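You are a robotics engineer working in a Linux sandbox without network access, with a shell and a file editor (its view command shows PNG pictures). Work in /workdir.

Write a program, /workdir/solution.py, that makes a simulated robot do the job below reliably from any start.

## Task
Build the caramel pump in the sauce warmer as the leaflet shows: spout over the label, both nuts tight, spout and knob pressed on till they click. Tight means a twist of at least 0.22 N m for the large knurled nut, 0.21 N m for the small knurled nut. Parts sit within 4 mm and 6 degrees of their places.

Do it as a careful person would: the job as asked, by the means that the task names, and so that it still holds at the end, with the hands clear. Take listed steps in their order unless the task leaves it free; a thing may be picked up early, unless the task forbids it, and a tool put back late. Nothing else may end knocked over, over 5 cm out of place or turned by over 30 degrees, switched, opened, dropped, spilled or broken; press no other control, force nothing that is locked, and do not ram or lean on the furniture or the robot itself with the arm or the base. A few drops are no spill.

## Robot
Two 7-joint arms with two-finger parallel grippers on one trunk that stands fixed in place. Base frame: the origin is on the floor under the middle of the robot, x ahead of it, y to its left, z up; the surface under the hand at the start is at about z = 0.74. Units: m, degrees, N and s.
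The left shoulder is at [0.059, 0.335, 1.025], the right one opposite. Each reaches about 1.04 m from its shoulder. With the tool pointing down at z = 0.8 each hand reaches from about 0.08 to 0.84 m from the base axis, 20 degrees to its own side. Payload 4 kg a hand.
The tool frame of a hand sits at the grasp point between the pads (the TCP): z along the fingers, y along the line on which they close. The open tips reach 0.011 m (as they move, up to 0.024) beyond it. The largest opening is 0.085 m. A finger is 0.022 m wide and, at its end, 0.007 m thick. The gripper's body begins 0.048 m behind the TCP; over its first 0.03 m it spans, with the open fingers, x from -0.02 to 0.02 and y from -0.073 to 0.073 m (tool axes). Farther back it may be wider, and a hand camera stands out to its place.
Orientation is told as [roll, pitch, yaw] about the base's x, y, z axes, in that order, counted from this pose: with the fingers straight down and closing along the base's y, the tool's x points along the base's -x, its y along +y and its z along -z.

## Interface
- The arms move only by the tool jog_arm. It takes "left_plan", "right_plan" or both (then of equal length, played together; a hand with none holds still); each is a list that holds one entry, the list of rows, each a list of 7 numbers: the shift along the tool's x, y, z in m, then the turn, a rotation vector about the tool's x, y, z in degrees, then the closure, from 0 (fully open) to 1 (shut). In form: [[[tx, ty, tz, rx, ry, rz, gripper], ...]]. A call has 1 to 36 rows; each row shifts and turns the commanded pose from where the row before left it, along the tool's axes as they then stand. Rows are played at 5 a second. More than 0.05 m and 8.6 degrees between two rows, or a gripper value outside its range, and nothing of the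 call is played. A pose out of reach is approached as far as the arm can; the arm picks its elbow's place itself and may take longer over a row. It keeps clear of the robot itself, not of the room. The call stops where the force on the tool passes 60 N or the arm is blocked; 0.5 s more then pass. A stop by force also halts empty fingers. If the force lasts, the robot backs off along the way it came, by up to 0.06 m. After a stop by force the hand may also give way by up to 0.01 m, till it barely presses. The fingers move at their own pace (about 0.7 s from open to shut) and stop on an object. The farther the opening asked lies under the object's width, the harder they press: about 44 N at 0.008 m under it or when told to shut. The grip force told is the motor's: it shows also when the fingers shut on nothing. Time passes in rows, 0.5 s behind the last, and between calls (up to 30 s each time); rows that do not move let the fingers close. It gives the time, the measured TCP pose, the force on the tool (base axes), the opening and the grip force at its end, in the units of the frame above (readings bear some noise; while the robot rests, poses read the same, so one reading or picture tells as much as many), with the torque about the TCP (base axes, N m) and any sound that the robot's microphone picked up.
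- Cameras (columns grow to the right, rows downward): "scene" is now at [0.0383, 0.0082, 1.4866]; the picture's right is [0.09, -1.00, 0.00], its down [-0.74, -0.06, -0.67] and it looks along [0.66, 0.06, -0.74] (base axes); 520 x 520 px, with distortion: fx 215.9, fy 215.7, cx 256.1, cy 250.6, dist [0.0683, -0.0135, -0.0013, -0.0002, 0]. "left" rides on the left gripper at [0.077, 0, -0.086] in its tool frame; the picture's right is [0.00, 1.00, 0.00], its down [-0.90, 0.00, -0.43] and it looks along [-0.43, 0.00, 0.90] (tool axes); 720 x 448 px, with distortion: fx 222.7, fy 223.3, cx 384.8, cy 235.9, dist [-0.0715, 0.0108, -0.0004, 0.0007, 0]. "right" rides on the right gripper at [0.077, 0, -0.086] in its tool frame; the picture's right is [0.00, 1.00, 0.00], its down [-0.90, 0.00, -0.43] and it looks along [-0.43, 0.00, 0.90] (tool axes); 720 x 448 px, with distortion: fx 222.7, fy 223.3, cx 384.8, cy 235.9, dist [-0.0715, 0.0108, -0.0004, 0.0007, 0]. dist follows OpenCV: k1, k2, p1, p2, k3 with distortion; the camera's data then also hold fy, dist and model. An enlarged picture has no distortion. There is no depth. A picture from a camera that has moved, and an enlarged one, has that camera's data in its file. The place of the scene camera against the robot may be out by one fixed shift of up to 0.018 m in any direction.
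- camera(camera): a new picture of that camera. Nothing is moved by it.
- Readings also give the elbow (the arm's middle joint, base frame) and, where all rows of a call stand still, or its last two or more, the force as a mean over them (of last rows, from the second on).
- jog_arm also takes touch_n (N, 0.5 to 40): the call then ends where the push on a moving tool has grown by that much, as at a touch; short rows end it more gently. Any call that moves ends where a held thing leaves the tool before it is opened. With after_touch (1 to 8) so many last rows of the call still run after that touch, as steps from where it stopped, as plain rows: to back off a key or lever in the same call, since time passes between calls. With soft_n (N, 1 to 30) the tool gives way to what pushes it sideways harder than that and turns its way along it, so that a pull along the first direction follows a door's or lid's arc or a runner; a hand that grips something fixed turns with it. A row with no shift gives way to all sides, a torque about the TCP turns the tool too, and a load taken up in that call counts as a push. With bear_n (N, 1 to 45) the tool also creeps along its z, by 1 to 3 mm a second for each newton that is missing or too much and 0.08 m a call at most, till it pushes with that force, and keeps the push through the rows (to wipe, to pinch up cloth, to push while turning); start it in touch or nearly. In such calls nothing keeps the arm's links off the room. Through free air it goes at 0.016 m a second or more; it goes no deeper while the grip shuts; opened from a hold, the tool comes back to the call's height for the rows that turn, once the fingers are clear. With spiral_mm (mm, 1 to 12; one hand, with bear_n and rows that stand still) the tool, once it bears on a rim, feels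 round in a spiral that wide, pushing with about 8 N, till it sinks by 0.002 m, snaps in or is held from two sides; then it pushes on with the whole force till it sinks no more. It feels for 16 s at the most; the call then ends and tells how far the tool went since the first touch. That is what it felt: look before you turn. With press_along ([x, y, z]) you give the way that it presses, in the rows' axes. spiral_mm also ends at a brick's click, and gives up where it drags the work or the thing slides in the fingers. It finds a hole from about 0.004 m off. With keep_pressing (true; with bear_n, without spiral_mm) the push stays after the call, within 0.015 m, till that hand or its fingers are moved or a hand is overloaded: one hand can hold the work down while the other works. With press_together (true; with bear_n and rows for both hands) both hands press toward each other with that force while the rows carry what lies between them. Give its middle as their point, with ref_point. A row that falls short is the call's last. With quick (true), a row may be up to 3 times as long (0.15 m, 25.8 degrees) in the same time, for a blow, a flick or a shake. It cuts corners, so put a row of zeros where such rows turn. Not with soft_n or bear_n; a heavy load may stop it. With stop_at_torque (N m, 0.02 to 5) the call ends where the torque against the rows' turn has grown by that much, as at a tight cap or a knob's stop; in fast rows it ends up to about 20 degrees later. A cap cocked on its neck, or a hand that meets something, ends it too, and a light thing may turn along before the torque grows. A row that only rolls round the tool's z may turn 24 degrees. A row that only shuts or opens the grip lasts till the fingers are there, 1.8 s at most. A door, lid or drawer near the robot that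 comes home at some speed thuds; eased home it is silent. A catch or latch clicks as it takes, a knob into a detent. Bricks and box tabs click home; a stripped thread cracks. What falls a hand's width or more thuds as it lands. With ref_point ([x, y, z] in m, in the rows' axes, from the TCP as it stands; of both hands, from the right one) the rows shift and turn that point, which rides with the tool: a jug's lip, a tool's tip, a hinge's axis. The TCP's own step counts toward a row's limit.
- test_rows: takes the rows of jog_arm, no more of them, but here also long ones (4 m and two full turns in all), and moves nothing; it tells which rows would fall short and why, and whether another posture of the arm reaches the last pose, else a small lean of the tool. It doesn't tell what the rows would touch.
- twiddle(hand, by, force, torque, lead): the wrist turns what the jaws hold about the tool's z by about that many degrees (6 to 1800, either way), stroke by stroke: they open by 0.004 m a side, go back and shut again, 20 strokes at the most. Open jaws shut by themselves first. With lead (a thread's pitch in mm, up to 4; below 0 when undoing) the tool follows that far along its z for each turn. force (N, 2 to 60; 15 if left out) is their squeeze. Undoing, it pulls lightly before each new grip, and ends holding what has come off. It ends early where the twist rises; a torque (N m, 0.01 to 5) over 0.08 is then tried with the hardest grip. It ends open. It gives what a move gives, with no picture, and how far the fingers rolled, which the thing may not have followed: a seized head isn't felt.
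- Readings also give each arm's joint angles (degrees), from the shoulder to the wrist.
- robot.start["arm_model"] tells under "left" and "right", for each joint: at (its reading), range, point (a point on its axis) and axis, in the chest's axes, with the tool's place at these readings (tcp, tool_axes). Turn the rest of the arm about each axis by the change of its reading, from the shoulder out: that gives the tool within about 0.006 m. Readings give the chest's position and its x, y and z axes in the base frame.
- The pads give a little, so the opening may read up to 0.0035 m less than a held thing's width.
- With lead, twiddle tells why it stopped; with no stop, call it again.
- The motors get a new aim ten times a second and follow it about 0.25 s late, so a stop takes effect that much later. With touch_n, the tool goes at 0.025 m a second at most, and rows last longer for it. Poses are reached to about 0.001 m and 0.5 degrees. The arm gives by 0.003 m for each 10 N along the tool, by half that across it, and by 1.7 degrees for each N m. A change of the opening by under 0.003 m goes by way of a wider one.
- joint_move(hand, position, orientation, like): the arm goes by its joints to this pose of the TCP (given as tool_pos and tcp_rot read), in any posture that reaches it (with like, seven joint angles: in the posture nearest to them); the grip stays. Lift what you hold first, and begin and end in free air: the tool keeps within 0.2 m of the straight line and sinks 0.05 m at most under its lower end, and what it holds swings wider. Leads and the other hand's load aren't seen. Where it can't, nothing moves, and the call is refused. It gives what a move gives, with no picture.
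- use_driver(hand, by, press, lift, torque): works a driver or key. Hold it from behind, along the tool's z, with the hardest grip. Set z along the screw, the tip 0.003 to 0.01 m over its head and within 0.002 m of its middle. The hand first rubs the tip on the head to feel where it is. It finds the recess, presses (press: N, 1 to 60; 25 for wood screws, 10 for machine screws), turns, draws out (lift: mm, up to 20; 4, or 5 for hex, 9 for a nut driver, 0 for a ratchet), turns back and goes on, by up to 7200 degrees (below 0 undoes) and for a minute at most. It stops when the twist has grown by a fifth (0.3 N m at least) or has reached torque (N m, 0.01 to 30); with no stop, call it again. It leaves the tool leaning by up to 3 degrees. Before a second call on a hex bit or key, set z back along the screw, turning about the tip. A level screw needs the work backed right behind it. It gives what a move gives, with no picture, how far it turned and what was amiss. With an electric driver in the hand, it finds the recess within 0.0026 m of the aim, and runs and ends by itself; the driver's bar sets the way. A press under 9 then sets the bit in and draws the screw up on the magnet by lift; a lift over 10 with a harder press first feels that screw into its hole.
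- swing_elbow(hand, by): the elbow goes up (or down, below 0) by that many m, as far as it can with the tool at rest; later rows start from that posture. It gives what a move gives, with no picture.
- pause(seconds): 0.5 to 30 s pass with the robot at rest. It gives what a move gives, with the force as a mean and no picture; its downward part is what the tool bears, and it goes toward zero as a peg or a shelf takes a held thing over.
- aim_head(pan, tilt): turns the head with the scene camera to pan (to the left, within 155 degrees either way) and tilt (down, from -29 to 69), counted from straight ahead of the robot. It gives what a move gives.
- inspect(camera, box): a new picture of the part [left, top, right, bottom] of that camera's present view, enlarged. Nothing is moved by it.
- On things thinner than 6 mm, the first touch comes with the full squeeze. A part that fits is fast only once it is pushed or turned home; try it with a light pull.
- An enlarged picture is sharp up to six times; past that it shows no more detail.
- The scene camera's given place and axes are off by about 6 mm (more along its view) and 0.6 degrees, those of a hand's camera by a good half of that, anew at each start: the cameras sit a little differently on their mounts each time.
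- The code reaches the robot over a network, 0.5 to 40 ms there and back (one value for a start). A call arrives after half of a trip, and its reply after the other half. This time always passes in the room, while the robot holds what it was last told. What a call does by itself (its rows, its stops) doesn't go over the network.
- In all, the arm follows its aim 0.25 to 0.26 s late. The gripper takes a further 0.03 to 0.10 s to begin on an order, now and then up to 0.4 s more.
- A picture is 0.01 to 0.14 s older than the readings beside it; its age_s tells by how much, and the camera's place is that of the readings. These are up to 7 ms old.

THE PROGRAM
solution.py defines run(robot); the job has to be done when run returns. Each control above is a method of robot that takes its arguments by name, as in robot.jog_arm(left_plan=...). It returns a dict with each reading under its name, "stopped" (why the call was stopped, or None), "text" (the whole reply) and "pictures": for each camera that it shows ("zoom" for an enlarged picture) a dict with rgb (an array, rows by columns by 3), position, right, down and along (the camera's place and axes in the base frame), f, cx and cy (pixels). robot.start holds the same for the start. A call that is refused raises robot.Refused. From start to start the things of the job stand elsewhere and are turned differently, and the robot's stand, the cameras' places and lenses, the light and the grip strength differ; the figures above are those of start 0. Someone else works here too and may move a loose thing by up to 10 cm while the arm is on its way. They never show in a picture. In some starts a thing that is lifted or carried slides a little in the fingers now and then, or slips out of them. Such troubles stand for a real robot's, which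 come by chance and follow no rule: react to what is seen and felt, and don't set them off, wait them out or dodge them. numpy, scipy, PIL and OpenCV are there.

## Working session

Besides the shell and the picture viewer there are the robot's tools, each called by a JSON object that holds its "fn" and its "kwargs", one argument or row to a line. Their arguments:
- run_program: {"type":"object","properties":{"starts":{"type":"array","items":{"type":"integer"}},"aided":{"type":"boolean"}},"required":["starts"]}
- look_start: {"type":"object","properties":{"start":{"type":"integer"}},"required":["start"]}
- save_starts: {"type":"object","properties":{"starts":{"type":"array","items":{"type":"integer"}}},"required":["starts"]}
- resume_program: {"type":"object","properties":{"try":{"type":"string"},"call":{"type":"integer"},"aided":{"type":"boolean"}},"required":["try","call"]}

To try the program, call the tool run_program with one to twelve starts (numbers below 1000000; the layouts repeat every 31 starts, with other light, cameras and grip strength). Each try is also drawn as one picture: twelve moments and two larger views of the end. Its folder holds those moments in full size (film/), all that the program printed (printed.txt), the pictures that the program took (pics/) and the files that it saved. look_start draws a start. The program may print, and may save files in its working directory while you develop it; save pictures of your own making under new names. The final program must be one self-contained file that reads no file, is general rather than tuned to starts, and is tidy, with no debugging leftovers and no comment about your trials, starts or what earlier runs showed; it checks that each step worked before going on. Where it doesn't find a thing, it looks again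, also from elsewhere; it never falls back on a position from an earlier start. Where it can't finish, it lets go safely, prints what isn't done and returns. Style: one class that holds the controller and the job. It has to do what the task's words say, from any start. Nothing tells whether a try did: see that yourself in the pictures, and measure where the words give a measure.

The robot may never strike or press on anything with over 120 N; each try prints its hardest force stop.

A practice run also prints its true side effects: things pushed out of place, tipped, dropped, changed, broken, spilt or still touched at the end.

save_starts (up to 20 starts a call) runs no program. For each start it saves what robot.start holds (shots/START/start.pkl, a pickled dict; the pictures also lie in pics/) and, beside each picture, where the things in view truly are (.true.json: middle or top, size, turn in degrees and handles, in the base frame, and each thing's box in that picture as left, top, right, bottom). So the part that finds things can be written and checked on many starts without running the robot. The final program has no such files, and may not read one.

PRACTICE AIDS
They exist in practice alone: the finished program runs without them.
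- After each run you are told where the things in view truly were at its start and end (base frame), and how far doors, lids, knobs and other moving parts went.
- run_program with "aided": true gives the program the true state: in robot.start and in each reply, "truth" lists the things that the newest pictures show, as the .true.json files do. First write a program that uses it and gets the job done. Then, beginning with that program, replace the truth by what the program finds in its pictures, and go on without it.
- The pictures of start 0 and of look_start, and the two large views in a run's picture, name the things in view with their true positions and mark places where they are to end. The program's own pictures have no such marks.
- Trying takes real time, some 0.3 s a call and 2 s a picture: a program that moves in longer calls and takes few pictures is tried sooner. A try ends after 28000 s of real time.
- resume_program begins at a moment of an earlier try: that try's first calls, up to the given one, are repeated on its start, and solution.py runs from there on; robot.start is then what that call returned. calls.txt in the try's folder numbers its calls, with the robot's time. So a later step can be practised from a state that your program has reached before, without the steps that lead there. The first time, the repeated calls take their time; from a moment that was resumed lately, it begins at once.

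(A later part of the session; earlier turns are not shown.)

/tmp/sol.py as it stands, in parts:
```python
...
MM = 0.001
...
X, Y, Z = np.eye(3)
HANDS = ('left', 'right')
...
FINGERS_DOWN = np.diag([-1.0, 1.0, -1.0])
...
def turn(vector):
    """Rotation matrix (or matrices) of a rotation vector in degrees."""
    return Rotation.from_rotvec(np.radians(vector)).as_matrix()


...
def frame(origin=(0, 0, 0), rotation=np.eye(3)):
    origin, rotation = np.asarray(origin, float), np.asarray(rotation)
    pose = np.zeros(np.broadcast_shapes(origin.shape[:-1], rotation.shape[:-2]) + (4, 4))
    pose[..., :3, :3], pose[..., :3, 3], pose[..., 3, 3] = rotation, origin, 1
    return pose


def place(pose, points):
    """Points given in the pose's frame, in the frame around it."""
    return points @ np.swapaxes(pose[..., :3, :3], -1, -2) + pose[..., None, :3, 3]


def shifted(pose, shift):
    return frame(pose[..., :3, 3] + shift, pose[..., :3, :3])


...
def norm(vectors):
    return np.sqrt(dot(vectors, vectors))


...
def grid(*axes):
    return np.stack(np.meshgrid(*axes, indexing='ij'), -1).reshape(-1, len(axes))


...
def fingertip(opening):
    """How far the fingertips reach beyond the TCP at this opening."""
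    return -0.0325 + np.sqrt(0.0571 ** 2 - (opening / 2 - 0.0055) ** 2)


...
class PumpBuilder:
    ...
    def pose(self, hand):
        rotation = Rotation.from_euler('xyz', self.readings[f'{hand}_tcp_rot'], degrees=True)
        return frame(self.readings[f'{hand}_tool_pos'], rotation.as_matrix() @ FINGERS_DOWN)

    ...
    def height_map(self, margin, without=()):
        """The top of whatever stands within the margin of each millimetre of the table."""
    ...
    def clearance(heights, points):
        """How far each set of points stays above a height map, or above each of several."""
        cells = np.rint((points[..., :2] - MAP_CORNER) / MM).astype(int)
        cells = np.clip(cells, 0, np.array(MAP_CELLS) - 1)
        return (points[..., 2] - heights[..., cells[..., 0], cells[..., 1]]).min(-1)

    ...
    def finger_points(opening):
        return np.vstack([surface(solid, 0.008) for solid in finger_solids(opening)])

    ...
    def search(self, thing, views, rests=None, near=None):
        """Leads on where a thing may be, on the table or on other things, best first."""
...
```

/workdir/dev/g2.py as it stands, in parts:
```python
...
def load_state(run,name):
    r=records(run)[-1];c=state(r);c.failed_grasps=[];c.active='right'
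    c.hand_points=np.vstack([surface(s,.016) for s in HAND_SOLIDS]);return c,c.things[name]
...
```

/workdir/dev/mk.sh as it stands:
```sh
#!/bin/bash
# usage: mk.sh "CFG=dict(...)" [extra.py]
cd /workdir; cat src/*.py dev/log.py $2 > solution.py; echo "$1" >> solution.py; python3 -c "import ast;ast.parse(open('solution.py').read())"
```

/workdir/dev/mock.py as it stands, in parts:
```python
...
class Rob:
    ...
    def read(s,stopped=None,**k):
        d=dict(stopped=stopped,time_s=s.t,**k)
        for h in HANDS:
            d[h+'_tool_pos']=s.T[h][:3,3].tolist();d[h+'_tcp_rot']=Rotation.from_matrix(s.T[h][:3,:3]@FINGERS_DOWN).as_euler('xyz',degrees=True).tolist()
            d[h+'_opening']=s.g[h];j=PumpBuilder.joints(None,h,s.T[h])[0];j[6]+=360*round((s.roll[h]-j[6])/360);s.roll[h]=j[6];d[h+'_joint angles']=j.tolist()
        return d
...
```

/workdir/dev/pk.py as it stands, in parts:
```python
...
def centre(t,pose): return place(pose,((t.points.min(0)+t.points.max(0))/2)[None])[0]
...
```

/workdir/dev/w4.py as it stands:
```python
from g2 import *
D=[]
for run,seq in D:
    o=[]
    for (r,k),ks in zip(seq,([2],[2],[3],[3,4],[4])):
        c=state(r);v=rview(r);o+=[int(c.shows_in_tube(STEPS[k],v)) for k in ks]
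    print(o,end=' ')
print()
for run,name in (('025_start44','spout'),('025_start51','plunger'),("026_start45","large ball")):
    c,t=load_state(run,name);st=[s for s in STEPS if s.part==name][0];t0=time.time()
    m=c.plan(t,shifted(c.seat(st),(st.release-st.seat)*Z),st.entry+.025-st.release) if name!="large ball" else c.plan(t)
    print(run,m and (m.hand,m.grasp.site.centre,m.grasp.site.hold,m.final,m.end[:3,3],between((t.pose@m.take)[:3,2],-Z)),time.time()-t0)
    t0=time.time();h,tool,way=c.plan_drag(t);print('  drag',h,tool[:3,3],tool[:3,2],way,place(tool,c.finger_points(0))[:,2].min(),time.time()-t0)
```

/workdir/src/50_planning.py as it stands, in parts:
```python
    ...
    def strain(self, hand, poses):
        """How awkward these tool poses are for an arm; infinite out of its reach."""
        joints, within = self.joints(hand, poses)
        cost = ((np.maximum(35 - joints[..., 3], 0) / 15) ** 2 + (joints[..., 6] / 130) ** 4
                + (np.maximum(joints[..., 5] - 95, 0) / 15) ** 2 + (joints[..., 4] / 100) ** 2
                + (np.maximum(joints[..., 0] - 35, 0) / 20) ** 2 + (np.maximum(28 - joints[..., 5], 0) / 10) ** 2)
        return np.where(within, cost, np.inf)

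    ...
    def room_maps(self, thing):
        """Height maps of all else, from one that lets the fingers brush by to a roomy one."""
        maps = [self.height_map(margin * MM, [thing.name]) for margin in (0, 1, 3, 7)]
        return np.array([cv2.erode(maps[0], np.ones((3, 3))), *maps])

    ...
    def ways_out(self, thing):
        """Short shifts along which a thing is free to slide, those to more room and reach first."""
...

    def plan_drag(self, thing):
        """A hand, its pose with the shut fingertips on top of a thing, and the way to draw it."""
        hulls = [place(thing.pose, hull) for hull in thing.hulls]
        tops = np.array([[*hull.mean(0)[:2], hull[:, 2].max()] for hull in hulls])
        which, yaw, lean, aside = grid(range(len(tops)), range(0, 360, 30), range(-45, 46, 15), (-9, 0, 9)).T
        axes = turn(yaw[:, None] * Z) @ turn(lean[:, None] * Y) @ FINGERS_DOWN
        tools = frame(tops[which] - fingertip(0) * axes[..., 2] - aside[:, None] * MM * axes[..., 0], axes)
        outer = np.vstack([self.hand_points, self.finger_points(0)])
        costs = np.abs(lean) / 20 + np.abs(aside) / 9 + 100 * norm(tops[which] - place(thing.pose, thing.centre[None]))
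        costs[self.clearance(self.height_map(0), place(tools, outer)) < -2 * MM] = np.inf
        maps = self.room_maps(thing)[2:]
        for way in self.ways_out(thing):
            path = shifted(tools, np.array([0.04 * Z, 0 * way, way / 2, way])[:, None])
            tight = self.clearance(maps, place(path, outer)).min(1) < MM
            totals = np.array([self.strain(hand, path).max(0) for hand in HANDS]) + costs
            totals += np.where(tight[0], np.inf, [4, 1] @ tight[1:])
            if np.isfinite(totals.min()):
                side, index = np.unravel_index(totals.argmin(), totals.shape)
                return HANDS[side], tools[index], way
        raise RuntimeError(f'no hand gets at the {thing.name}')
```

```bash
cd /workdir && python3 - <<'E'
f='/workdir/src/50_planning.py'
s=open(f).read()
a=s.index("    def plan_drag(")
s=s[:a]+'''    def plan_drag(self, thing):
        """A hand, its pose with the shut fingertips on top of a thing, and the way to draw it."""
        hulls = [place(thing.pose, hull) for hull in thing.hulls]
        tops = np.array([[*hull.mean(0)[:2], hull[:, 2].max()] for hull in hulls])
        which, yaw, hinge, lean, aside = grid(range(len(tops)), range(0, 360, 30), (0, 1),
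                                              (-45, -28, -15, 0, 15, 28, 45), (-1, 0, 1)).T
        axes = turn(yaw[:, None] * Z) @ turn(lean[:, None] * np.eye(3)[hinge]) @ FINGERS_DOWN
        contacts = fingertip(0) * Z + aside[:, None] * np.array([6 * MM * Y, 9 * MM * X])[hinge]
        tools = frame(tops[which], axes) @ frame(-contacts)
        costs = np.abs(lean) / 20 + np.abs(aside) + 100 * norm(tops[which] - place(thing.pose, thing.centre[None]))
        outer = np.vstack([self.hand_points, self.finger_points(0)])
        free = self.clearance(self.height_map(0), place(tools, outer)) > -2 * MM
        tools, costs, maps = tools[free], costs[free], self.room_maps(thing)[1:4]
        for way in self.ways_out(thing) if free.any() else ():
            path = shifted(tools, np.array([0.04 * Z, 0 * way, way / 2, way])[:, None])
            tight = self.clearance(maps, place(path, outer)).min(1) < MM
            totals = np.array([self.strain(hand, path).max(0) for hand in HANDS]) + costs
            totals += np.where(tight[0], np.inf, [8, 3] @ tight[1:])
            if np.isfinite(totals.min()):
                side, index = np.unravel_index(totals.argmin(), totals.shape)
                return HANDS[side], tools[index], way
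        raise RuntimeError(f'no hand gets at the {thing.name}')
'''
open(f,'w').write(s)
E
python3 dev/w4.py 2>&1 | tail -7; dev/mk.sh "CFG=dict(limit=2200)"
```

```text
025_start44 ('right', array([-0.08,  0.  ,  0.04]), 'makeshift', False, array([0.36, 0.11, 0.75]), np.float64(21.734776242291414)) 14.845297813415527
  drag right [ 0.85 -0.24  0.78] [ 0.26 -0.   -0.97] [-0.04  0.    0.  ] 0.7505419220832102 8.010232210159302
025_start51 ('right', array([0.01, 0.  , 0.01]), 'makeshift', False, array([ 0.42, -0.24,  0.75]), np.float64(16.471993638281848)) 9.317667245864868
  drag right [ 0.58 -0.15  0.78] [ 0.    0.26 -0.97] [-0.03 -0.02  0.  ] 0.754686338548976 1.3654019832611084
026_start45 ('right', array([0.  , 0.  , 0.01]), 'pinch', True, array([0.67, 0.08, 0.74]), np.float64(28.00013250968575)) 5.619309902191162
  drag right [ 0.65 -0.07  0.79] [ 0.26 -0.   -0.97] [-0.04  0.    0.  ] 0.7663784321002849 0.1692945957183838
```

{"fn": "run_program", "kwargs": {
  "starts": [4,6,7,9,10,11,74,75,76,77,81,82],
  "aided": true
}}

```text
start 4: the program ran to its end; ended at 1058 s after 481 calls; force stops 0; side effects: none; picture: runs/027_start4/film.png
truly, at the start (base frame, m): sauce well middle [0.447, -0.013, 0.787], turned -9.0 degrees; pump body middle [0.506, 0.111, 0.796], turned -79.0 degrees; large valve ball middle [0.409, -0.277, 0.757], turned -177.0 degrees; small valve ball middle [0.479, -0.12, 0.746], turned -107.0 degrees; pump spring middle [0.741, -0.271, 0.767], turned -130.0 degrees; pump plunger middle [0.637, -0.236, 0.784], turned -88.0 degrees; pump cover middle [0.618, 0.33, 0.745], turned -179.0 degrees; portion collar middle [0.77, -0.212, 0.746], turned 17.0 degrees; portion collar middle [0.658, -0.14, 0.746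], turned -24.0 degrees; large knurled nut middle [0.787, -0.457, 0.749], turned 168.0 degrees; small knurled nut middle [0.578, -0.244, 0.749], turned -22.0 degrees; pump spout middle [0.581, -0.443, 0.749], turned 10.0 degrees; brown pump knob middle [0.701, -0.328, 0.752], turned 14.0 degrees; drying board middle [0.429, -0.297, 0.753], turned -92.0 degrees; leaflet middle [0.816, 0.236, 0.873], turned -97.0 degrees
truly, at the end (base frame, m): sauce well middle [0.61, -0.06, 0.799], turned -91.0 degrees; pump body middle [0.61, -0.06, 0.812], turned -92.0 degrees; large valve ball middle [0.638, -0.061, 0.775], turned 154.0 degrees; pump spring middle [0.637, -0.061, 0.813], turned -126.0 degrees; pump plunger middle [0.639, -0.06, 0.885], turned -77.0 degrees; pump cover middle [0.61, -0.059, 0.852], turned -92.0 degrees; portion collar middle [0.639, -0.06, 0.893], turned 48.0 degrees; portion collar middle [0.638, -0.06, 0.881], turned -177.0 degrees; large knurled nut middle [0.638, -0.061, 0.866], turned -163.0 degrees; small knurled nut middle [0.574, -0.059, 0.866], turned -64.0 degrees; pump spout middle [0.535, -0.059, 0.888], turned -89.0 degrees; brown pump knob middle [0.639, -0.06, 0.93], turned 44.0 degrees; drying board middle [0.429, -0.297, 0.753], turned -92.0 degrees
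 review knob True [78. 76. 65. 53.] err[-0.2 -0.3 -0. ] tilt 0.0/1 |body err[-0.6 -1.4  0.6] tilt 0.1/0 yaw2.8 |plunger err[-0.7 -0.7 -0.1] tilt 1.0/1
The pump is built.
481 1058s end cpu 154 96 pics

start 6: the program ran to its end; ended at 1010 s after 430 calls; force stops 0; side effects: none; picture: runs/027_start6/film.png
truly, at the start (base frame, m): sauce well middle [0.656, 0.125, 0.787], turned -179.0 degrees; pump body middle [0.541, 0.256, 0.796], turned -71.0 degrees; large valve ball middle [0.742, -0.264, 0.749], turned 90.0 degrees; small valve ball middle [0.616, -0.354, 0.746], turned -19.0 degrees; pump spring middle [0.697, -0.303, 0.767], turned -159.0 degrees; pump plunger middle [0.787, -0.093, 0.784], turned -87.0 degrees; pump cover middle [0.484, 0.41, 0.745], turned 89.0 degrees; portion collar middle [0.763, -0.193, 0.746], turned -16.0 degrees; portion collar middle [0.62, -0.439, 0.746], turned 112.0 degrees; large knurled nut middle [0.663, -0.145, 0.749], turned -109.0 degrees; small knurled nut middle [0.465, -0.018, 0.749], turned -163.0 degrees; pump spout middle [0.804, -0.353, 0.749], turned -54.0 degrees; brown pump knob middle [0.65, -0.225, 0.752], turned 169.0 degrees; drying board middle [0.525, -0.275, 0.753], turned -90.0 degrees
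truly, at the end (base frame, m): sauce well middle [0.611, -0.01, 0.799], turned -91.0 degrees; pump body middle [0.612, -0.01, 0.812], turned -91.0 degrees; large valve ball middle [0.64, -0.011, 0.775], turned 103.0 degrees; small valve ball middle [0.576, -0.01, 0.772], turned 0.0 degrees; pump spring middle [0.64, -0.01, 0.813], turned -134.0 degrees; pump plunger middle [0.64, -0.01, 0.885], turned -74.0 degrees; pump cover middle [0.612, -0.01, 0.852], turned -91.0 degrees; portion collar middle [0.64, -0.01, 0.881], turned 17.0 degrees; portion collar middle [0.64, -0.01, 0.893], turned 166.0 degrees; large knurled nut middle [0.64, -0.01, 0.866], turned -142.0 degrees; small knurled nut middle [0.576, -0.009, 0.866], turned 170.0 degrees; pump spout middle [0.536, -0.01, 0.888], turned -89.0 degrees; brown pump knob middle [0.64, -0.01, 0.93], turned -165.0 degrees
 review knob True [77. 77. 65. 51.] err[ 0.4 -0.7 -0. ] tilt 0.0/0 |body err[-1.1 -0.4  0.5] tilt 0.2/0 yaw1.8 |plunger err[ 1.  -1.3 -0.1] tilt 0.3/0
The pump is built.
430 1010s end cpu 141 98 pics

start 7: the program ran to its end; ended at 1229 s after 521 calls; force stops 0; side effects: none; picture: runs/027_start7/film.png
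truly, at the start (base frame, m): sauce well middle [0.45, 0.285, 0.787], turned -45.0 degrees; pump body middle [0.603, 0.191, 0.796], turned 156.0 degrees; large valve ball middle [0.782, -0.336, 0.749], turned -156.0 degrees; small valve ball middle [0.726, -0.14, 0.746], turned -135.0 degrees; pump spring middle [0.624, -0.462, 0.767], turned -155.0 degrees; pump plunger middle [0.874, -0.149, 0.784], turned 131.0 degrees; pump cover middle [0.702, 0.169, 0.745], turned 177.0 degrees; portion collar middle [0.452, 0.01, 0.746], turned 55.0 degrees; portion collar middle [0.622, -0.281, 0.746], turned -80.0 degrees; large knurled nut middle [0.621, -0.154, 0.749], turned 65.0 degrees; small knurled nut middle [0.393, -0.142, 0.749], turned 165.0 degrees; pump spout middle [0.616, -0.366, 0.749], turned 178.0 degrees; brown pump knob middle [0.775, -0.208, 0.752], turned 71.0 degrees; drying board middle [0.525, -0.275, 0.753], turned -90.0 degrees
truly, at the end (base frame, m): sauce well middle [0.609, -0.01, 0.799], turned -89.0 degrees; pump body middle [0.609, -0.009, 0.812], turned -88.0 degrees; large valve ball middle [0.637, -0.008, 0.775], turned -31.0 degrees; pump spring middle [0.637, -0.009, 0.813], turned -104.0 degrees; pump plunger middle [0.637, -0.009, 0.885], turned 132.0 degrees; pump cover middle [0.609, -0.009, 0.852], turned -88.0 degrees; portion collar middle [0.637, -0.009, 0.893], turned 73.0 degrees; portion collar middle [0.637, -0.008, 0.881], turned -68.0 degrees; large knurled nut middle [0.637, -0.009, 0.866], turned 68.0 degrees; small knurled nut middle [0.573, -0.01, 0.866], turned 118.0 degrees; pump spout middle [0.533, -0.01, 0.888], turned -90.0 degrees; brown pump knob middle [0.637, -0.008, 0.93], turned 87.0 degrees
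s review knob True [75. 71. 57. 45.] err[ 0.4  0.  -0. ] tilt 0.0/0 |body err[0.1 0.9 0.5] tilt 0.1/0 yaw-1.6 |plunger err[-0.2  1.1 -0.1] tilt 1.5/0
The pump is built.
521 1229s end cpu 192 132 pics

start 9: the program ran to its end; ended at 1007 s after 453 calls; force stops 0; side effects: none; picture: runs/027_start9/film.png
truly, at the start (base frame, m): sauce well middle [0.38, -0.149, 0.787], turned 136.0 degrees; pump body middle [0.626, 0.102, 0.796], turned -135.0 degrees; large valve ball middle [0.461, -0.249, 0.749], turned 60.0 degrees; small valve ball middle [0.353, -0.544, 0.746], turned -41.0 degrees; pump spring middle [0.627, -0.313, 0.767], turned -175.0 degrees; pump plunger middle [0.762, -0.176, 0.784], turned 89.0 degrees; pump cover middle [0.437, 0.173, 0.745], turned 55.0 degrees; portion collar middle [0.766, -0.391, 0.746], turned -31.0 degrees; portion collar middle [0.735, -0.438, 0.746], turned -86.0 degrees; large knurled nut middle [0.709, -0.308, 0.749], turned -99.0 degrees; small knurled nut middle [0.445, -0.309, 0.749], turned 96.0 degrees; pump spout middle [0.603, -0.406, 0.749], turned 125.0 degrees; brown pump knob middle [0.82, -0.484, 0.752], turned 50.0 degrees; drying board middle [0.525, -0.425, 0.753], turned -90.0 degrees
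truly, at the end (base frame, m): sauce well middle [0.609, -0.16, 0.799], turned 90.0 degrees; pump body middle [0.609, -0.16, 0.812], turned -89.0 degrees; large valve ball middle [0.637, -0.159, 0.775], turned 84.0 degrees; small valve ball middle [0.572, -0.161, 0.772], turned 28.0 degrees; pump spring middle [0.637, -0.159, 0.813], turned -167.0 degrees; pump plunger middle [0.637, -0.159, 0.885], turned 90.0 degrees; pump cover middle [0.607, -0.159, 0.852], turned -89.0 degrees; portion collar middle [0.636, -0.159, 0.881], turned -40.0 degrees; portion collar middle [0.636, -0.159, 0.893], turned -32.0 degrees; large knurled nut middle [0.637, -0.159, 0.866], turned -93.0 degrees; small knurled nut middle [0.573, -0.161, 0.866], turned 101.0 degrees; pump spout middle [0.533, -0.161, 0.888], turned -89.0 degrees; brown pump knob middle [0.637, -0.159, 0.93], turned 80.0 degrees; red tape gun middle [0.418, 0.795, 0.769], turned -70.0 degrees; drying board middle [0.525, -0.425, 0.753], turned -90.0 degrees
review knob True [78. 76. 63. 51.] err[-1.1  0.8 -0. ] tilt 0.0/0 |body err[-0.3  0.9  0.5] tilt 0.1/0 yaw-1.0 |plunger err[-0.7  0.9 -0.1] tilt 1.9/0
The pump is built.
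453 1007s end cpu 127 96 pics

start 10: the program ran to its end; ended at 1103 s after 512 calls; force stops 0; side effects: none; picture: runs/027_start10/film.png
truly, at the start (base frame, m): sauce well middle [0.6, 0.053, 0.787], turned -106.0 degrees; pump body middle [0.429, 0.098, 0.796], turned -97.0 degrees; large valve ball middle [0.674, -0.266, 0.749], turned 139.0 degrees; small valve ball middle [0.516, -0.113, 0.746], turned 36.0 degrees; pump spring middle [0.45, -0.381, 0.767], turned -126.0 degrees; pump plunger middle [0.456, -0.262, 0.784], turned 13.0 degrees; pump cover middle [0.578, 0.315, 0.745], turned 44.0 degrees; portion collar middle [0.791, -0.498, 0.746], turned -158.0 degrees; portion collar middle [0.838, -0.244, 0.746], turned -112.0 degrees; large knurled nut middle [0.73, -0.488, 0.749], turned -164.0 degrees; small knurled nut middle [0.926, -0.221, 0.749], turned -152.0 degrees; pump spout middle [0.756, -0.271, 0.749], turned 170.0 degrees; brown pump knob middle [0.661, -0.351, 0.752], turned -99.0 degrees; drying board middle [0.575, -0.375, 0.753], turned -90.0 degrees
truly, at the end (base frame, m): sauce well middle [0.659, -0.11, 0.799], turned -91.0 degrees; pump body middle [0.659, -0.109, 0.812], turned -91.0 degrees; large valve ball middle [0.686, -0.109, 0.775], turned 134.0 degrees; small valve ball middle [0.622, -0.108, 0.772], turned 63.0 degrees; pump spring middle [0.687, -0.11, 0.813], turned -108.0 degrees; pump plunger middle [0.687, -0.109, 0.885], turned -35.0 degrees; pump cover middle [0.658, -0.109, 0.852], turned -91.0 degrees; portion collar middle [0.687, -0.109, 0.881], turned -127.0 degrees; portion collar middle [0.687, -0.109, 0.893], turned -114.0 degrees; large knurled nut middle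 [0.687, -0.11, 0.866], turned -145.0 degrees; small knurled nut middle [0.623, -0.108, 0.866], turned -114.0 degrees; pump spout middle [0.583, -0.108, 0.888], turned -90.0 degrees; brown pump knob middle [0.687, -0.109, 0.93], turned -79.0 degrees; red tape gun middle [0.467, 0.845, 0.769], turned -70.0 degrees
7s review knob True [77. 76. 65. 52.] err[-0.6  0.2 -0. ] tilt 0.0/0 |body err[0.7 1.5 0.7] tilt 0.1/0 yaw0.8 |plunger err[-0.5  0.7 -0.1] tilt 2.2/0
The pump is built.
512 1103s end cpu 132 101 pics

start 11: the program ran to its end; ended at 1166 s after 544 calls; force stops 0; side effects: none; picture: runs/027_start11/film.png
truly, at the start (base frame, m): sauce well middle [0.6, 0.066, 0.787], turned 99.0 degrees; pump body middle [0.541, 0.188, 0.796], turned 13.0 degrees; large valve ball middle [0.799, -0.44, 0.749], turned 163.0 degrees; small valve ball middle [0.451, -0.033, 0.746], turned 123.0 degrees; pump spring middle [0.833, -0.233, 0.767], turned 127.0 degrees; pump plunger middle [0.667, -0.36, 0.784], turned -140.0 degrees; pump cover middle [0.515, 0.357, 0.745], turned -96.0 degrees; portion collar middle [0.578, -0.154, 0.746], turned -60.0 degrees; portion collar middle [0.487, -0.401, 0.746], turned -159.0 degrees; large knurled nut middle [0.431, -0.26, 0.749], turned 124.0 degrees; small knurled nut middle [0.679, -0.432, 0.749], turned 117.0 degrees; pump spout middle [0.848, -0.389, 0.749], turned -59.0 degrees; brown pump knob middle [0.732, -0.231, 0.752], turned 94.0 degrees; drying board middle [0.575, -0.325, 0.753], turned -90.0 degrees
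truly, at the end (base frame, m): sauce well middle [0.661, -0.06, 0.799], turned 89.0 degrees; pump body middle [0.66, -0.06, 0.812], turned -92.0 degrees; large valve ball middle [0.688, -0.061, 0.775], turned 178.0 degrees; small valve ball middle [0.625, -0.059, 0.772], turned 130.0 degrees; pump spring middle [0.689, -0.061, 0.813], turned 160.0 degrees; pump plunger middle [0.688, -0.061, 0.885], turned -101.0 degrees; pump cover middle [0.66, -0.06, 0.852], turned -92.0 degrees; portion collar middle [0.688, -0.061, 0.881], turned -92.0 degrees; portion collar middle [0.688, -0.061, 0.893], turned -61.0 degrees; large knurled nut middle [0.688, -0.061, 0.866], turned 5.0 degrees; small knurled nut middle [0.624, -0.058, 0.866], turned 148.0 degrees; pump spout middle [0.584, -0.058, 0.888], turned -90.0 degrees; brown pump knob middle [0.688, -0.061, 0.93], turned 113.0 degrees
review knob True [77. 73. 60. 47.] err[ 0.8  0.1 -0. ] tilt 0.0/0 |body err[ 0.7 -0.3  0.4] tilt 0.2/0 yaw2.0 |plunger err[ 0.8 -0.5 -0.1] tilt 0.8/0
The pump is built.
544 1166s end cpu 143 103 pics

start 74: the program ran to its end; ended at 1053 s after 465 calls; force stops 0; side effects: none; picture: runs/027_start74/film.png
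truly, at the start (base frame, m): sauce well middle [0.439, 0.171, 0.787], turned -140.0 degrees; pump body middle [0.684, 0.209, 0.796], turned 6.0 degrees; large valve ball middle [0.45, 0.051, 0.749], turned -127.0 degrees; small valve ball middle [0.608, -0.07, 0.746], turned -153.0 degrees; pump spring middle [0.508, -0.122, 0.775], turned -128.0 degrees; pump plunger middle [0.423, -0.138, 0.784], turned -9.0 degrees; pump cover middle [0.528, 0.327, 0.745], turned 86.0 degrees; portion collar middle [0.784, -0.083, 0.746], turned -49.0 degrees; portion collar middle [0.661, -0.156, 0.746], turned -132.0 degrees; large knurled nut middle [0.641, -0.087, 0.749], turned 61.0 degrees; small knurled nut middle [0.519, -0.046, 0.749], turned -167.0 degrees; pump spout middle [0.458, -0.455, 0.749], turned 24.0 degrees; brown pump knob middle [0.754, -0.344, 0.752], turned -177.0 degrees; drying board middle [0.536, -0.226, 0.753], turned -90.0 degrees
truly, at the end (base frame, m): sauce well middle [0.611, 0.041, 0.799], turned -91.0 degrees; pump body middle [0.611, 0.042, 0.812], turned -90.0 degrees; large valve ball middle [0.64, 0.042, 0.775], turned -130.0 degrees; pump spring middle [0.64, 0.042, 0.813], turned -153.0 degrees; pump plunger middle [0.64, 0.042, 0.885], turned -57.0 degrees; pump cover middle [0.612, 0.042, 0.852], turned -90.0 degrees; portion collar middle [0.64, 0.041, 0.893], turned -39.0 degrees; portion collar middle [0.64, 0.042, 0.881], turned -100.0 degrees; large knurled nut middle [0.639, 0.041, 0.866], turned 89.0 degrees; small knurled nut middle [0.575, 0.042, 0.866], turned -101.0 degrees; pump spout middle [0.536, 0.042, 0.888], turned -89.0 degrees; brown pump knob middle [0.64, 0.042, 0.93], turned -150.0 degrees
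46s review knob True [77. 77. 65. 51.] err[ 0.1  0.2 -0.1] tilt 0.0/0 |body err[0.1 0.1 0.3] tilt 0.4/0 yaw1.7 |plunger err[-0.2 -0.2 -0.1] tilt 0.8/0
The pump is built.
465 1053s end cpu 148 99 pics

start 75: the program ran to its end; ended at 1203 s after 569 calls; force stops 0; side effects: none; picture: runs/027_start75/film.png
truly, at the start (base frame, m): sauce well middle [0.636, 0.262, 0.787], turned 89.0 degrees; pump body middle [0.462, 0.196, 0.796], turned -158.0 degrees; large valve ball middle [0.475, 0.002, 0.749], turned -122.0 degrees; small valve ball middle [0.589, -0.272, 0.746], turned 162.0 degrees; pump spring middle [0.57, -0.022, 0.767], turned -65.0 degrees; pump plunger middle [0.48, -0.163, 0.792], turned -95.0 degrees; pump cover middle [0.56, 0.465, 0.745], turned -143.0 degrees; portion collar middle [0.531, 0.06, 0.746], turned -67.0 degrees; portion collar middle [0.45, 0.022, 0.746], turned 89.0 degrees; large knurled nut middle [0.793, -0.07, 0.749], turned -13.0 degrees; small knurled nut middle [0.782, 0.044, 0.749], turned 56.0 degrees; pump spout middle [0.869, -0.224, 0.749], turned 34.0 degrees; brown pump knob middle [0.706, 0.027, 0.752], turned 123.0 degrees; drying board middle [0.462, -0.147, 0.753], turned -80.0 degrees
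truly, at the end (base frame, m): sauce well middle [0.609, 0.14, 0.799], turned 90.0 degrees; pump body middle [0.608, 0.139, 0.812], turned -89.0 degrees; large valve ball middle [0.636, 0.138, 0.775], turned -150.0 degrees; small valve ball middle [0.573, 0.138, 0.772], turned -151.0 degrees; pump spring middle [0.636, 0.139, 0.813], turned -53.0 degrees; pump plunger middle [0.637, 0.14, 0.885], turned -60.0 degrees; pump cover middle [0.608, 0.139, 0.852], turned -89.0 degrees; portion collar middle [0.636, 0.139, 0.893], turned -71.0 degrees; portion collar middle [0.636, 0.139, 0.881], turned 98.0 degrees; large knurled nut middle [0.636, 0.139, 0.866], turned 17.0 degrees; small knurled nut middle [0.572, 0.139, 0.866], turned 44.0 degrees; pump spout middle [0.533, 0.138, 0.888], turned -89.0 degrees; brown pump knob middle [0.637, 0.14, 0.93], turned 163.0 degrees; green pop mould middle [0.567, -0.805, 0.79], turned -90.0 degrees
eview knob True [73. 70. 58. 46.] err[-0.9 -0.1 -0.1] tilt 0.0/0 |body err[ 0.1  1.  -0.1] tilt 0.1/0 yaw-0.7 |plunger err[-1.4  0.  -0.1] tilt 1.2/0
The pump is built.
569 1203s end cpu 145 104 pics

start 76: the program ran to its end; ended at 197 s after 68 calls; force stops 0; side effects: none; picture: runs/027_start76/film.png
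truly, at the start (base frame, m): sauce well middle [0.394, -0.076, 0.787], turned -118.0 degrees; pump body middle [0.665, 0.231, 0.796], turned 166.0 degrees; large valve ball middle [0.657, -0.069, 0.761], turned 60.0 degrees; small valve ball middle [0.589, -0.231, 0.746], turned -99.0 degrees; pump spring middle [0.816, -0.297, 0.767], turned -176.0 degrees; pump plunger middle [0.789, -0.218, 0.784], turned -174.0 degrees; pump cover middle [0.487, 0.367, 0.745], turned -50.0 degrees; portion collar middle [0.429, -0.228, 0.746], turned -82.0 degrees; portion collar middle [0.753, -0.408, 0.746], turned -132.0 degrees; large knurled nut middle [0.859, -0.095, 0.749], turned -150.0 degrees; small knurled nut middle [0.593, -0.529, 0.749], turned -34.0 degrees; pump spout middle [0.692, -0.204, 0.749], turned -148.0 degrees; brown pump knob middle [0.641, -0.372, 0.752], turned 34.0 degrees; drying board middle [0.525, -0.325, 0.753], turned -90.0 degrees
truly, at the end (base frame, m): sauce well middle [0.394, -0.076, 0.787], turned -118.0 degrees; pump body middle [0.665, 0.231, 0.796], turned 166.0 degrees; large valve ball middle [0.659, -0.07, 0.761], turned 60.0 degrees; small valve ball middle [0.589, -0.231, 0.746], turned -99.0 degrees; pump spring middle [0.816, -0.297, 0.767], turned -176.0 degrees; pump plunger middle [0.789, -0.218, 0.784], turned -174.0 degrees; pump cover middle [0.487, 0.367, 0.745], turned -50.0 degrees; portion collar middle [0.429, -0.228, 0.746], turned -82.0 degrees; portion collar middle [0.753, -0.408, 0.746], turned -132.0 degrees; large knurled nut middle [0.859, -0.095, 0.749], turned -150.0 degrees; small knurled nut middle [0.593, -0.529, 0.749], turned -34.0 degrees; pump spout middle [0.692, -0.204, 0.749], turned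 -148.0 degrees; brown pump knob middle [0.641, -0.372, 0.752], turned 34.0 degrees
ed, as no hand gets at the large ball. Not done: well, body, small ball, large ball, spring, plunger, cover, small nut, large nut, spout, first collar, second collar, knob.
68 197s end cpu 73 26 pics

start 77: the program ran to its end; ended at 1163 s after 521 calls; force stops 0; side effects: none; picture: runs/027_start77/film.png
truly, at the start (base frame, m): sauce well middle [0.457, 0.214, 0.787], turned 42.0 degrees; pump body middle [0.644, 0.184, 0.796], turned -85.0 degrees; large valve ball middle [0.695, 0.122, 0.749], turned -118.0 degrees; small valve ball middle [0.833, -0.368, 0.746], turned 12.0 degrees; pump spring middle [0.722, -0.06, 0.767], turned 132.0 degrees; pump plunger middle [0.708, -0.278, 0.784], turned 93.0 degrees; pump cover middle [0.593, 0.393, 0.745], turned 138.0 degrees; portion collar middle [0.764, -0.285, 0.746], turned -95.0 degrees; portion collar middle [0.601, -0.281, 0.746], turned -10.0 degrees; large knurled nut middle [0.465, -0.008, 0.749], turned -100.0 degrees; small knurled nut middle [0.8, -0.072, 0.749], turned 137.0 degrees; pump spout middle [0.473, -0.288, 0.751], turned 178.0 degrees; brown pump knob middle [0.705, -0.207, 0.752], turned 144.0 degrees; drying board middle [0.424, -0.201, 0.753], turned -95.0 degrees
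truly, at the end (base frame, m): sauce well middle [0.609, 0.04, 0.799], turned 89.0 degrees; pump body middle [0.609, 0.04, 0.812], turned -91.0 degrees; large valve ball middle [0.637, 0.039, 0.775], turned -86.0 degrees; small valve ball middle [0.573, 0.041, 0.772], turned 71.0 degrees; pump spring middle [0.637, 0.039, 0.813], turned 94.0 degrees; pump plunger middle [0.637, 0.039, 0.885], turned 114.0 degrees; pump cover middle [0.609, 0.04, 0.852], turned -92.0 degrees; portion collar middle [0.637, 0.04, 0.893], turned -53.0 degrees; portion collar middle [0.637, 0.04, 0.881], turned 43.0 degrees; large knurled nut middle [0.637, 0.04, 0.866], turned -130.0 degrees; small knurled nut middle [0.573, 0.041, 0.866], turned 154.0 degrees; pump spout middle [0.533, 0.041, 0.888], turned -90.0 degrees; brown pump knob middle [0.637, 0.039, 0.93], turned 159.0 degrees
57s review knob True [80. 78. 66. 52.] err[-0.6  0.2 -0. ] tilt 0.0/0 |body err[0.1 1.  0.3] tilt 0.2/0 yaw1.4 |plunger err[-1.   0.3 -0.1] tilt 1.5/0
The pump is built.
521 1163s end cpu 144 98 pics

start 81: the program ran to its end; ended at 1312 s after 564 calls; force stops 0; side effects: none; picture: runs/027_start81/film.png
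truly, at the start (base frame, m): sauce well middle [0.704, 0.107, 0.787], turned 46.0 degrees; pump body middle [0.551, 0.129, 0.796], turned -85.0 degrees; large valve ball middle [0.642, -0.388, 0.749], turned -66.0 degrees; small valve ball middle [0.601, -0.302, 0.754], turned -117.0 degrees; pump spring middle [0.494, -0.294, 0.752], turned -91.0 degrees; pump plunger middle [0.442, -0.2, 0.784], turned 132.0 degrees; pump cover middle [0.65, 0.31, 0.745], turned 134.0 degrees; portion collar middle [0.767, -0.381, 0.746], turned 68.0 degrees; portion collar middle [0.42, -0.136, 0.746], turned 69.0 degrees; large knurled nut middle [0.469, -0.022, 0.749], turned -109.0 degrees; small knurled nut middle [0.403, -0.306, 0.749], turned 175.0 degrees; pump spout middle [0.878, -0.267, 0.749], turned -129.0 degrees; brown pump knob middle [0.693, -0.244, 0.752], turned -140.0 degrees; drying board middle [0.568, -0.323, 0.753], turned -89.0 degrees
truly, at the end (base frame, m): sauce well middle [0.659, -0.06, 0.799], turned 91.0 degrees; pump body middle [0.659, -0.06, 0.812], turned -89.0 degrees; large valve ball middle [0.686, -0.059, 0.775], turned -23.0 degrees; small valve ball middle [0.623, -0.062, 0.772], turned -87.0 degrees; pump spring middle [0.686, -0.059, 0.813], turned -18.0 degrees; pump plunger middle [0.687, -0.059, 0.885], turned -165.0 degrees; pump cover middle [0.658, -0.06, 0.852], turned -88.0 degrees; portion collar middle [0.691, -0.431, 0.746], turned 52.0 degrees; portion collar middle [0.42, -0.136, 0.746], turned 69.0 degrees; large knurled nut middle [0.687, -0.059, 0.866], turned -166.0 degrees; small knurled nut middle [0.623, -0.061, 0.866], turned 162.0 degrees; pump spout middle [0.583, -0.061, 0.888], turned -90.0 degrees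; brown pump knob middle [0.693, -0.244, 0.752], turned -140.0 degrees
 longer where it was.
563 1308s pick first collar False gap 32.2 
Stopped, as the first collar would not go into its place. Not done: first collar, second collar, knob.
564 1312s end cpu 208 137 pics

start 82: the program ran to its end; ended at 1229 s after 553 calls; force stops 0; side effects: none; picture: runs/027_start82/film.png
truly, at the start (base frame, m): sauce well middle [0.568, 0.114, 0.787], turned -169.0 degrees; pump body middle [0.727, 0.135, 0.796], turned 166.0 degrees; large valve ball middle [0.479, 0.105, 0.749], turned 81.0 degrees; pump spring middle [0.873, -0.321, 0.767], turned -151.0 degrees; pump plunger middle [0.579, -0.143, 0.749], turned -82.0 degrees; pump cover middle [0.652, 0.288, 0.745], turned -160.0 degrees; portion collar middle [0.84, -0.269, 0.746], turned -67.0 degrees; portion collar middle [0.562, -0.53, 0.746], turned -123.0 degrees; large knurled nut middle [0.501, -0.094, 0.749], turned 79.0 degrees; small knurled nut middle [0.645, -0.411, 0.749], turned 108.0 degrees; pump spout middle [0.81, -0.456, 0.749], turned -82.0 degrees; brown pump knob middle [0.738, -0.268, 0.752], turned -40.0 degrees; drying board middle [0.575, -0.325, 0.753], turned -90.0 degrees
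truly, at the end (base frame, m): sauce well middle [0.66, -0.06, 0.799], turned -90.0 degrees; pump body middle [0.659, -0.061, 0.812], turned -89.0 degrees; large valve ball middle [0.687, -0.06, 0.775], turned 127.0 degrees; pump spring middle [0.687, -0.059, 0.813], turned -103.0 degrees; pump plunger middle [0.687, -0.06, 0.885], turned 103.0 degrees; pump cover middle [0.658, -0.06, 0.852], turned -89.0 degrees; portion collar middle [0.687, -0.059, 0.893], turned -66.0 degrees; portion collar middle [0.687, -0.06, 0.881], turned -98.0 degrees; large knurled nut middle [0.687, -0.06, 0.866], turned 96.0 degrees; small knurled nut middle [0.623, -0.061, 0.866], turned 141.0 degrees; pump spout middle [0.583, -0.062, 0.888], turned -89.0 degrees; brown pump knob middle [0.687, -0.059, 0.93], turned -21.0 degrees
s review knob True [79. 78. 65. 50.] err[-0.4 -0.5 -0.1] tilt 0.0/0 |body err[0.9 0.3 0.4] tilt 0.1/0 yaw-0.2 |plunger err[-0.5  0.7 -0.1] tilt 1.1/0
The pump is built.
553 1229s end cpu 156 107 pics
```

```bash
cd /workdir; sed 's/stopped in row \([0-9]*\) (.* hand): the force on the tool changed by as much as was asked; the/touch r\1/' runs/027_start76/log.txt | tail -22 | cut -c1-170; echo; sed -n '/===== first collar/,$p' runs/027_start81/log.txt | cut -c1-150 | head -30
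```

```text
46 118s calib [609.7 -59.7 739.8] [-0.2 -0.1 -0. ] [ 3.4 -1.9 -1.9][ 2.7  1.7 -1.7] [ 0.5 -1.   0.2][ 0.1 -3.7  0.7]
46 118s stock llet:87 dard:86 well:56 cver:83 body:85 knob:81 flar:92 slar:85 sout:60 pger:80 lnut:83 snut:84 sing:61 lall:49 sall:61
48 152s study large ball True 0.61 v1 moved 0 err[0.  0.  0.1] tilt 0.0/0
51 164s study small ball True 0.66 v1 moved 1 err[-1.5  0.9  0.5] tilt 0.0/0
51 164s balls swapped False err[0.1 0.1 0.1] tilt 0.0/0 err[-0.4 -0.4  0.5] tilt 0.0/0
53 168s study large ball True 0.58 v1 moved 1 err[-0.1 -0.4  0.1] tilt 0.0/0
53 168s plan large ball right final [670.  80. 740.] tilt 28>28 pad [0. 0. 9.] 3s
63 182s   ! jog_arm {} stopped in row 2 (right hand): the held thing left the tool; the commanded pose is now the   pick
The large ball slipped out of the fingers.
63 182s pick large ball False gap 14.2 
67 189s study large ball True 0.57 v1 moved 5 err[ 0.4 -0.5  0.1] tilt 0.0/15
67 189s plan large ball None
The large ball cannot be taken where it lies.
Stopped, as no hand gets at the large ball. Not done: well, body, small ball, large ball, spring, plunger, cover, small nut, large nut, spout, first collar, second collar
68 197s end cpu 73 26 pics

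395 945s ===== first collar cpu 123
400 960s study second collar True 0.43 v2 moved 0 err[-0.1 -0.1 12.2] tilt 0.0/0
400 960s plan second collar right final [ 450.  -250.   740.1] tilt 0>0 pad [0. 0. 6.] 4s
The fingers did not close on the second collar.
411 979s pick second collar False gap 31.9 
415 986s study second collar True 0.43 v2 moved 0 err[-0.1 -0.1 12.2] tilt 0.0/0
415 986s plan second collar right final [ 450.  -250.   740.1] tilt 0>0 pad [0. 0. 6.] 4s
The fingers did not close on the second collar.
426 1007s pick second collar False gap 31.9 
430 1014s study second collar True 0.45 v2 moved 0 err[-0.1 -0.4 12.2] tilt 0.0/0
430 1014s plan second collar right final [ 450.  -250.   740.1] tilt 0>0 pad [0. 0. 6.] 5s
The fingers did not close on the second collar.
440 1032s pick second collar False gap 31.8 
444 1040s study second collar True 0.41 v2 moved 0 err[-0.1 -0.1 12.2] tilt 0.0/0
444 1040s plan second collar right final [ 450.  -250.   740.1] tilt 0>0 pad [0. 0. 6.] 5s
The fingers did not close on the second collar.
452 1060s pick second collar False gap 32.2 
456 1068s study second collar True 0.41 v2 moved 0 err[-0.3 -0.1 12.2] tilt 0.0/0
456 1068s plan second collar right final [ 450.  -250.   740.1] tilt 0>0 pad [0. 0. 6.] 4s
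The second collar cannot be taken where it lies.
456 1068s drag second collar right [ 766.7 -381.1  788.5] tilt 0 [-40.   0.   0.]
468 1096s study second collar True 0.94 v1 moved 15 err[-0.8 -0.   0.1] tilt 0.0/0
468 1096s plan second collar right final [ 690.  -430.   740.1] tilt 0>0 pad [0. 0. 6.] 3s
480 1113s pick second collar True gap 21.9 
483 1118s   ! jog_arm {'touch_n': 3} stopped in row 7 (right hand): the force on the tool changed by as much as was asked; the    set_down
485 1120s set_down True
487 1123s study first collar False [ 767.5 -380.7  740.2] err[76.5 50.3  0.2] tilt 0.0/0
493 1134s study first collar True 0.32 v2 moved 12 err[-0.1  0.1 12.3] tilt 0.0/0
497 1144s study first collar True 0.43 v2 moved 6 err[-2.   0.  13.7] tilt 19.5/0
497 1144s plan first collar right final [ 660.  -520.   740.1] tilt 10>10 pad [0. 0. 6.] 4s
```

```bash
cd /workdir && python3 - <<'E'
f='/workdir/src/50_planning.py'
s=open(f).read()
a=s.index("    def plan_drag(")
s=s[:a]+'''    def plan_drag(self, thing):
        """A hand, its pose with the shut fingertips on top of a thing, and the way to draw it."""
        hulls = [place(thing.pose, hull) for hull in thing.hulls]
        tops = np.array([[*hull.mean(0)[:2], hull[:, 2].max()] for hull in hulls])
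        off_centre = norm(tops - place(thing.pose, thing.centre[None]))
        slopes = (-45, -30, -20, -10, 0, 10, 20, 30, 45)
        trials = grid(slopes, slopes, range(0, 360, 30), range(3), np.argsort(off_centre)[:2])
        leans, yaws, edge, which = trials[:, :3] * [1, 1, 0], trials[:, 2:3], trials[:, 3], trials[:, 4]
        axes = turn(leans) @ turn(yaws * Z) @ FINGERS_DOWN
        lowest = np.clip(-7 * axes[:, 2], -1, 1) * [9.5 * MM, 6.5 * MM, 0]
        tools = frame(tops[which], axes) @ frame(lowest * (edge[:, None] - 1) - fingertip(0) * Z)
        costs = norm(leans) / 20 + 2 * edge + 100 * off_centre[which]
        outer, heights = np.float32(np.vstack([self.hand_points, self.finger_points(0)])), self.height_map(0)
        free = np.concatenate([self.clearance(heights, place(part, outer)) > -2 * MM
                               for part in np.array_split(np.float32(tools), 10)])
        free &= np.isfinite([self.strain(hand, tools) for hand in HANDS]).any(0)
        kept = np.flatnonzero(free)[np.argsort(costs[free])[:600]]
        maps = self.room_maps(thing)[1:4]
        for way in self.ways_out(thing) if len(kept) else ():
            path = shifted(tools[kept], np.array([0.04 * Z, -0.05 * way, way / 2, way])[:, None])
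            tight = self.clearance(maps, place(path, outer)).min(1) < MM
            totals = np.array([self.strain(hand, path).max(0) for hand in HANDS]) + costs[kept]
            totals += np.where(tight[0], np.inf, [8, 3] @ tight[1:])
            if np.isfinite(totals.min()):
                side, index = np.unravel_index(totals.argmin(), totals.shape)
                return HANDS[side], path[1, index], way
        raise RuntimeError(f'no hand gets at the {thing.name}')
'''
open(f,'w').write(s)
E
cat > dev/w5.py <<'E'
from g2 import *
c,t=load_state('027_start76','large ball');w=c.things['warmer'].pose
for off in ((47,-9),(49,-10),(52,-12),(55,-10),(57,-20),(40,-20),(30,-10),(0,-20)):
    t.pose=frame(w[:3,3]+np.array([*off,12])*MM);t0=time.time()
    try: h,tool,way=c.plan_drag(t);print(off,h,(place(tool,fingertip(0)*Z[None])[0]-t.pose[:3,3])*1e3,tool[:3,2],tool[:3,1],way*1e3,round(time.time()-t0))
    except RuntimeError as e: print(off,e)
E
python3 dev/w5.py; python3 dev/w4.py | grep drag
grep -h "study .* True" runs/02[57]_*/log.txt | python3 -c "
import sys,re,collections,numpy as np
D=collections.defaultdict(list)
for l in sys.stdin:
    m=re.search(r'study (.*) True ([0-9.]+) v. moved \d+ err\[(.*)\] tilt ([0-9.]+)',l)
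    if not m: continue
    e=np.linalg.norm([float(x) for x in m[3].split()]);D[m[1].replace('first ','').replace('second ',''),e<5,float(m[4])>20].append(float(m[2]))
for k,v in sorted(D.items()): print(k,len(v),np.sort(v)[:6] if k[1] else np.sort(v)[-6:],np.median(v))
"; head -12 runs/027_start81/log.txt | cut -c1-200
```

```text
(47, -9) no hand gets at the large ball
(49, -10) no hand gets at the large ball
(52, -12) no hand gets at the large ball
(55, -10) no hand gets at the large ball
(57, -20) no hand gets at the large ball
(40, -20) no hand gets at the large ball
(30, -10) right [ 1.73 -1.   18.  ] [ 0.  0. -1.] [ 1. -0.  0.] [-34.64  20.     0.  ] 0
(0, -20) no hand gets at the large ball
  drag right [ 0.85 -0.24  0.78] [ 0.34  0.   -0.94] [-0.04  0.    0.  ] 0.7519700347064907 1.7579710483551025
  drag right [ 0.58 -0.15  0.78] [-0.48  0.48 -0.74] [-0.03 -0.02  0.  ] 0.7566197777223049 1.7625691890716553
  drag left [ 0.65 -0.07  0.79] [ 0.17  0.   -0.98] [-0.03  0.02  0.  ] 0.767441414721832 0.2762773036956787
('body', np.True_, False) 25 [0.81 0.81 0.83 0.85 0.86 0.87] 0.9
('collar', np.False_, False) 9 [0.41 0.42 0.43 0.43 0.43 0.45] 0.42
('collar', np.False_, True) 10 [0.44 0.44 0.44 0.45 0.45 0.46] 0.44
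('collar', np.True_, False) 45 [0.19 0.51 0.57 0.68 0.74 0.76] 0.93
('cover', np.True_, False) 25 [0.68 0.8  0.8  0.81 0.83 0.83] 0.85
('knob', np.True_, False) 19 [0.81 0.83 0.84 0.85 0.86 0.86] 0.87
('knob', np.True_, True) 1 [0.63] 0.63
('large ball', np.False_, False) 1 [0.57] 0.57
('large ball', np.True_, False) 48 [0.57 0.58 0.58 0.58 0.59 0.6 ] 0.7
('large nut', np.True_, False) 24 [0.85 0.86 0.89 0.89 0.89 0.89] 0.9
('plunger', np.True_, False) 19 [0.72 0.78 0.79 0.86 0.88 0.89] 0.92
('plunger', np.True_, True) 10 [0.55 0.56 0.56 0.56 0.57 0.61] 0.59
('small ball', np.False_, False) 2 [0.56 0.63] 0.595
('small ball', np.True_, False) 45 [0.51 0.55 0.56 0.56 0.56 0.57] 0.73
('small nut', np.True_, False) 23 [0.63 0.72 0.73 0.74 0.75 0.76] 0.8
('spout', np.False_, True) 1 [0.42] 0.42
('spout', np.True_, True) 48 [0.47 0.48 0.5  0.5  0.52 0.53] 0.58
('spring', np.True_, False) 23 [0.43 0.48 0.61 0.65 0.79 0.83] 0.9
('spring', np.True_, True) 10 [0.42 0.45 0.46 0.48 0.48 0.51] 0.495
('well', np.True_, False) 26 [0.57 0.57 0.6  0.66 0.67 0.72] 0.84
46 109s calib [659.7 -59.2 740.1] [ 0.  -0.   0.1] [-2.7  1.5  3.5][ 1.8 -0.3  2.5] [ 0.6 -1.5  3.5][ 1.4 -3.7 -2.2]
46 109s stock llet:94 dard:83 well:62 cver:85 body:90 knob:83 flar:89 slar:30 sout:58 pger:89 lnut:82 snut:73 sing:51 lall:58 sall:37
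51 155s study second collar True 0.42 v2 moved 2 err[-0.3 -0.3 12.3] tilt 0.0/0
53 160s study spring True 0.45 v1 moved 1 err[ 0.  -0.3 -0. ] tilt 90.0/90
55 163s study large ball True 0.69 v1 moved 1 err[-1.7  1.9 -0. ] tilt 0.0/0
57 165s study small ball True 0.57 v1 moved 0 err[-1.8 -0.1  0.4] tilt 0.0/0
57 165s balls swapped False err[-1.1 -0.4 -0. ] tilt 0.0/0 err[-1.4 -0.5  0.4] tilt 0.0/0
57 165s ===== well cpu 58
59 170s study well True 0.84 v1 moved 1 err[-1. -0.  0.] tilt 0.0/0 yaw-0.1
59 170s plan well left final [659.7 -59.2 752. ] tilt 10>10 pad [ 0.  0. 84.] 2s
70 196s pick well True gap 55.7 
72 198s inhand err[1.4 0.2 0.2] tilt 0.4/0 yaw-0.0
```

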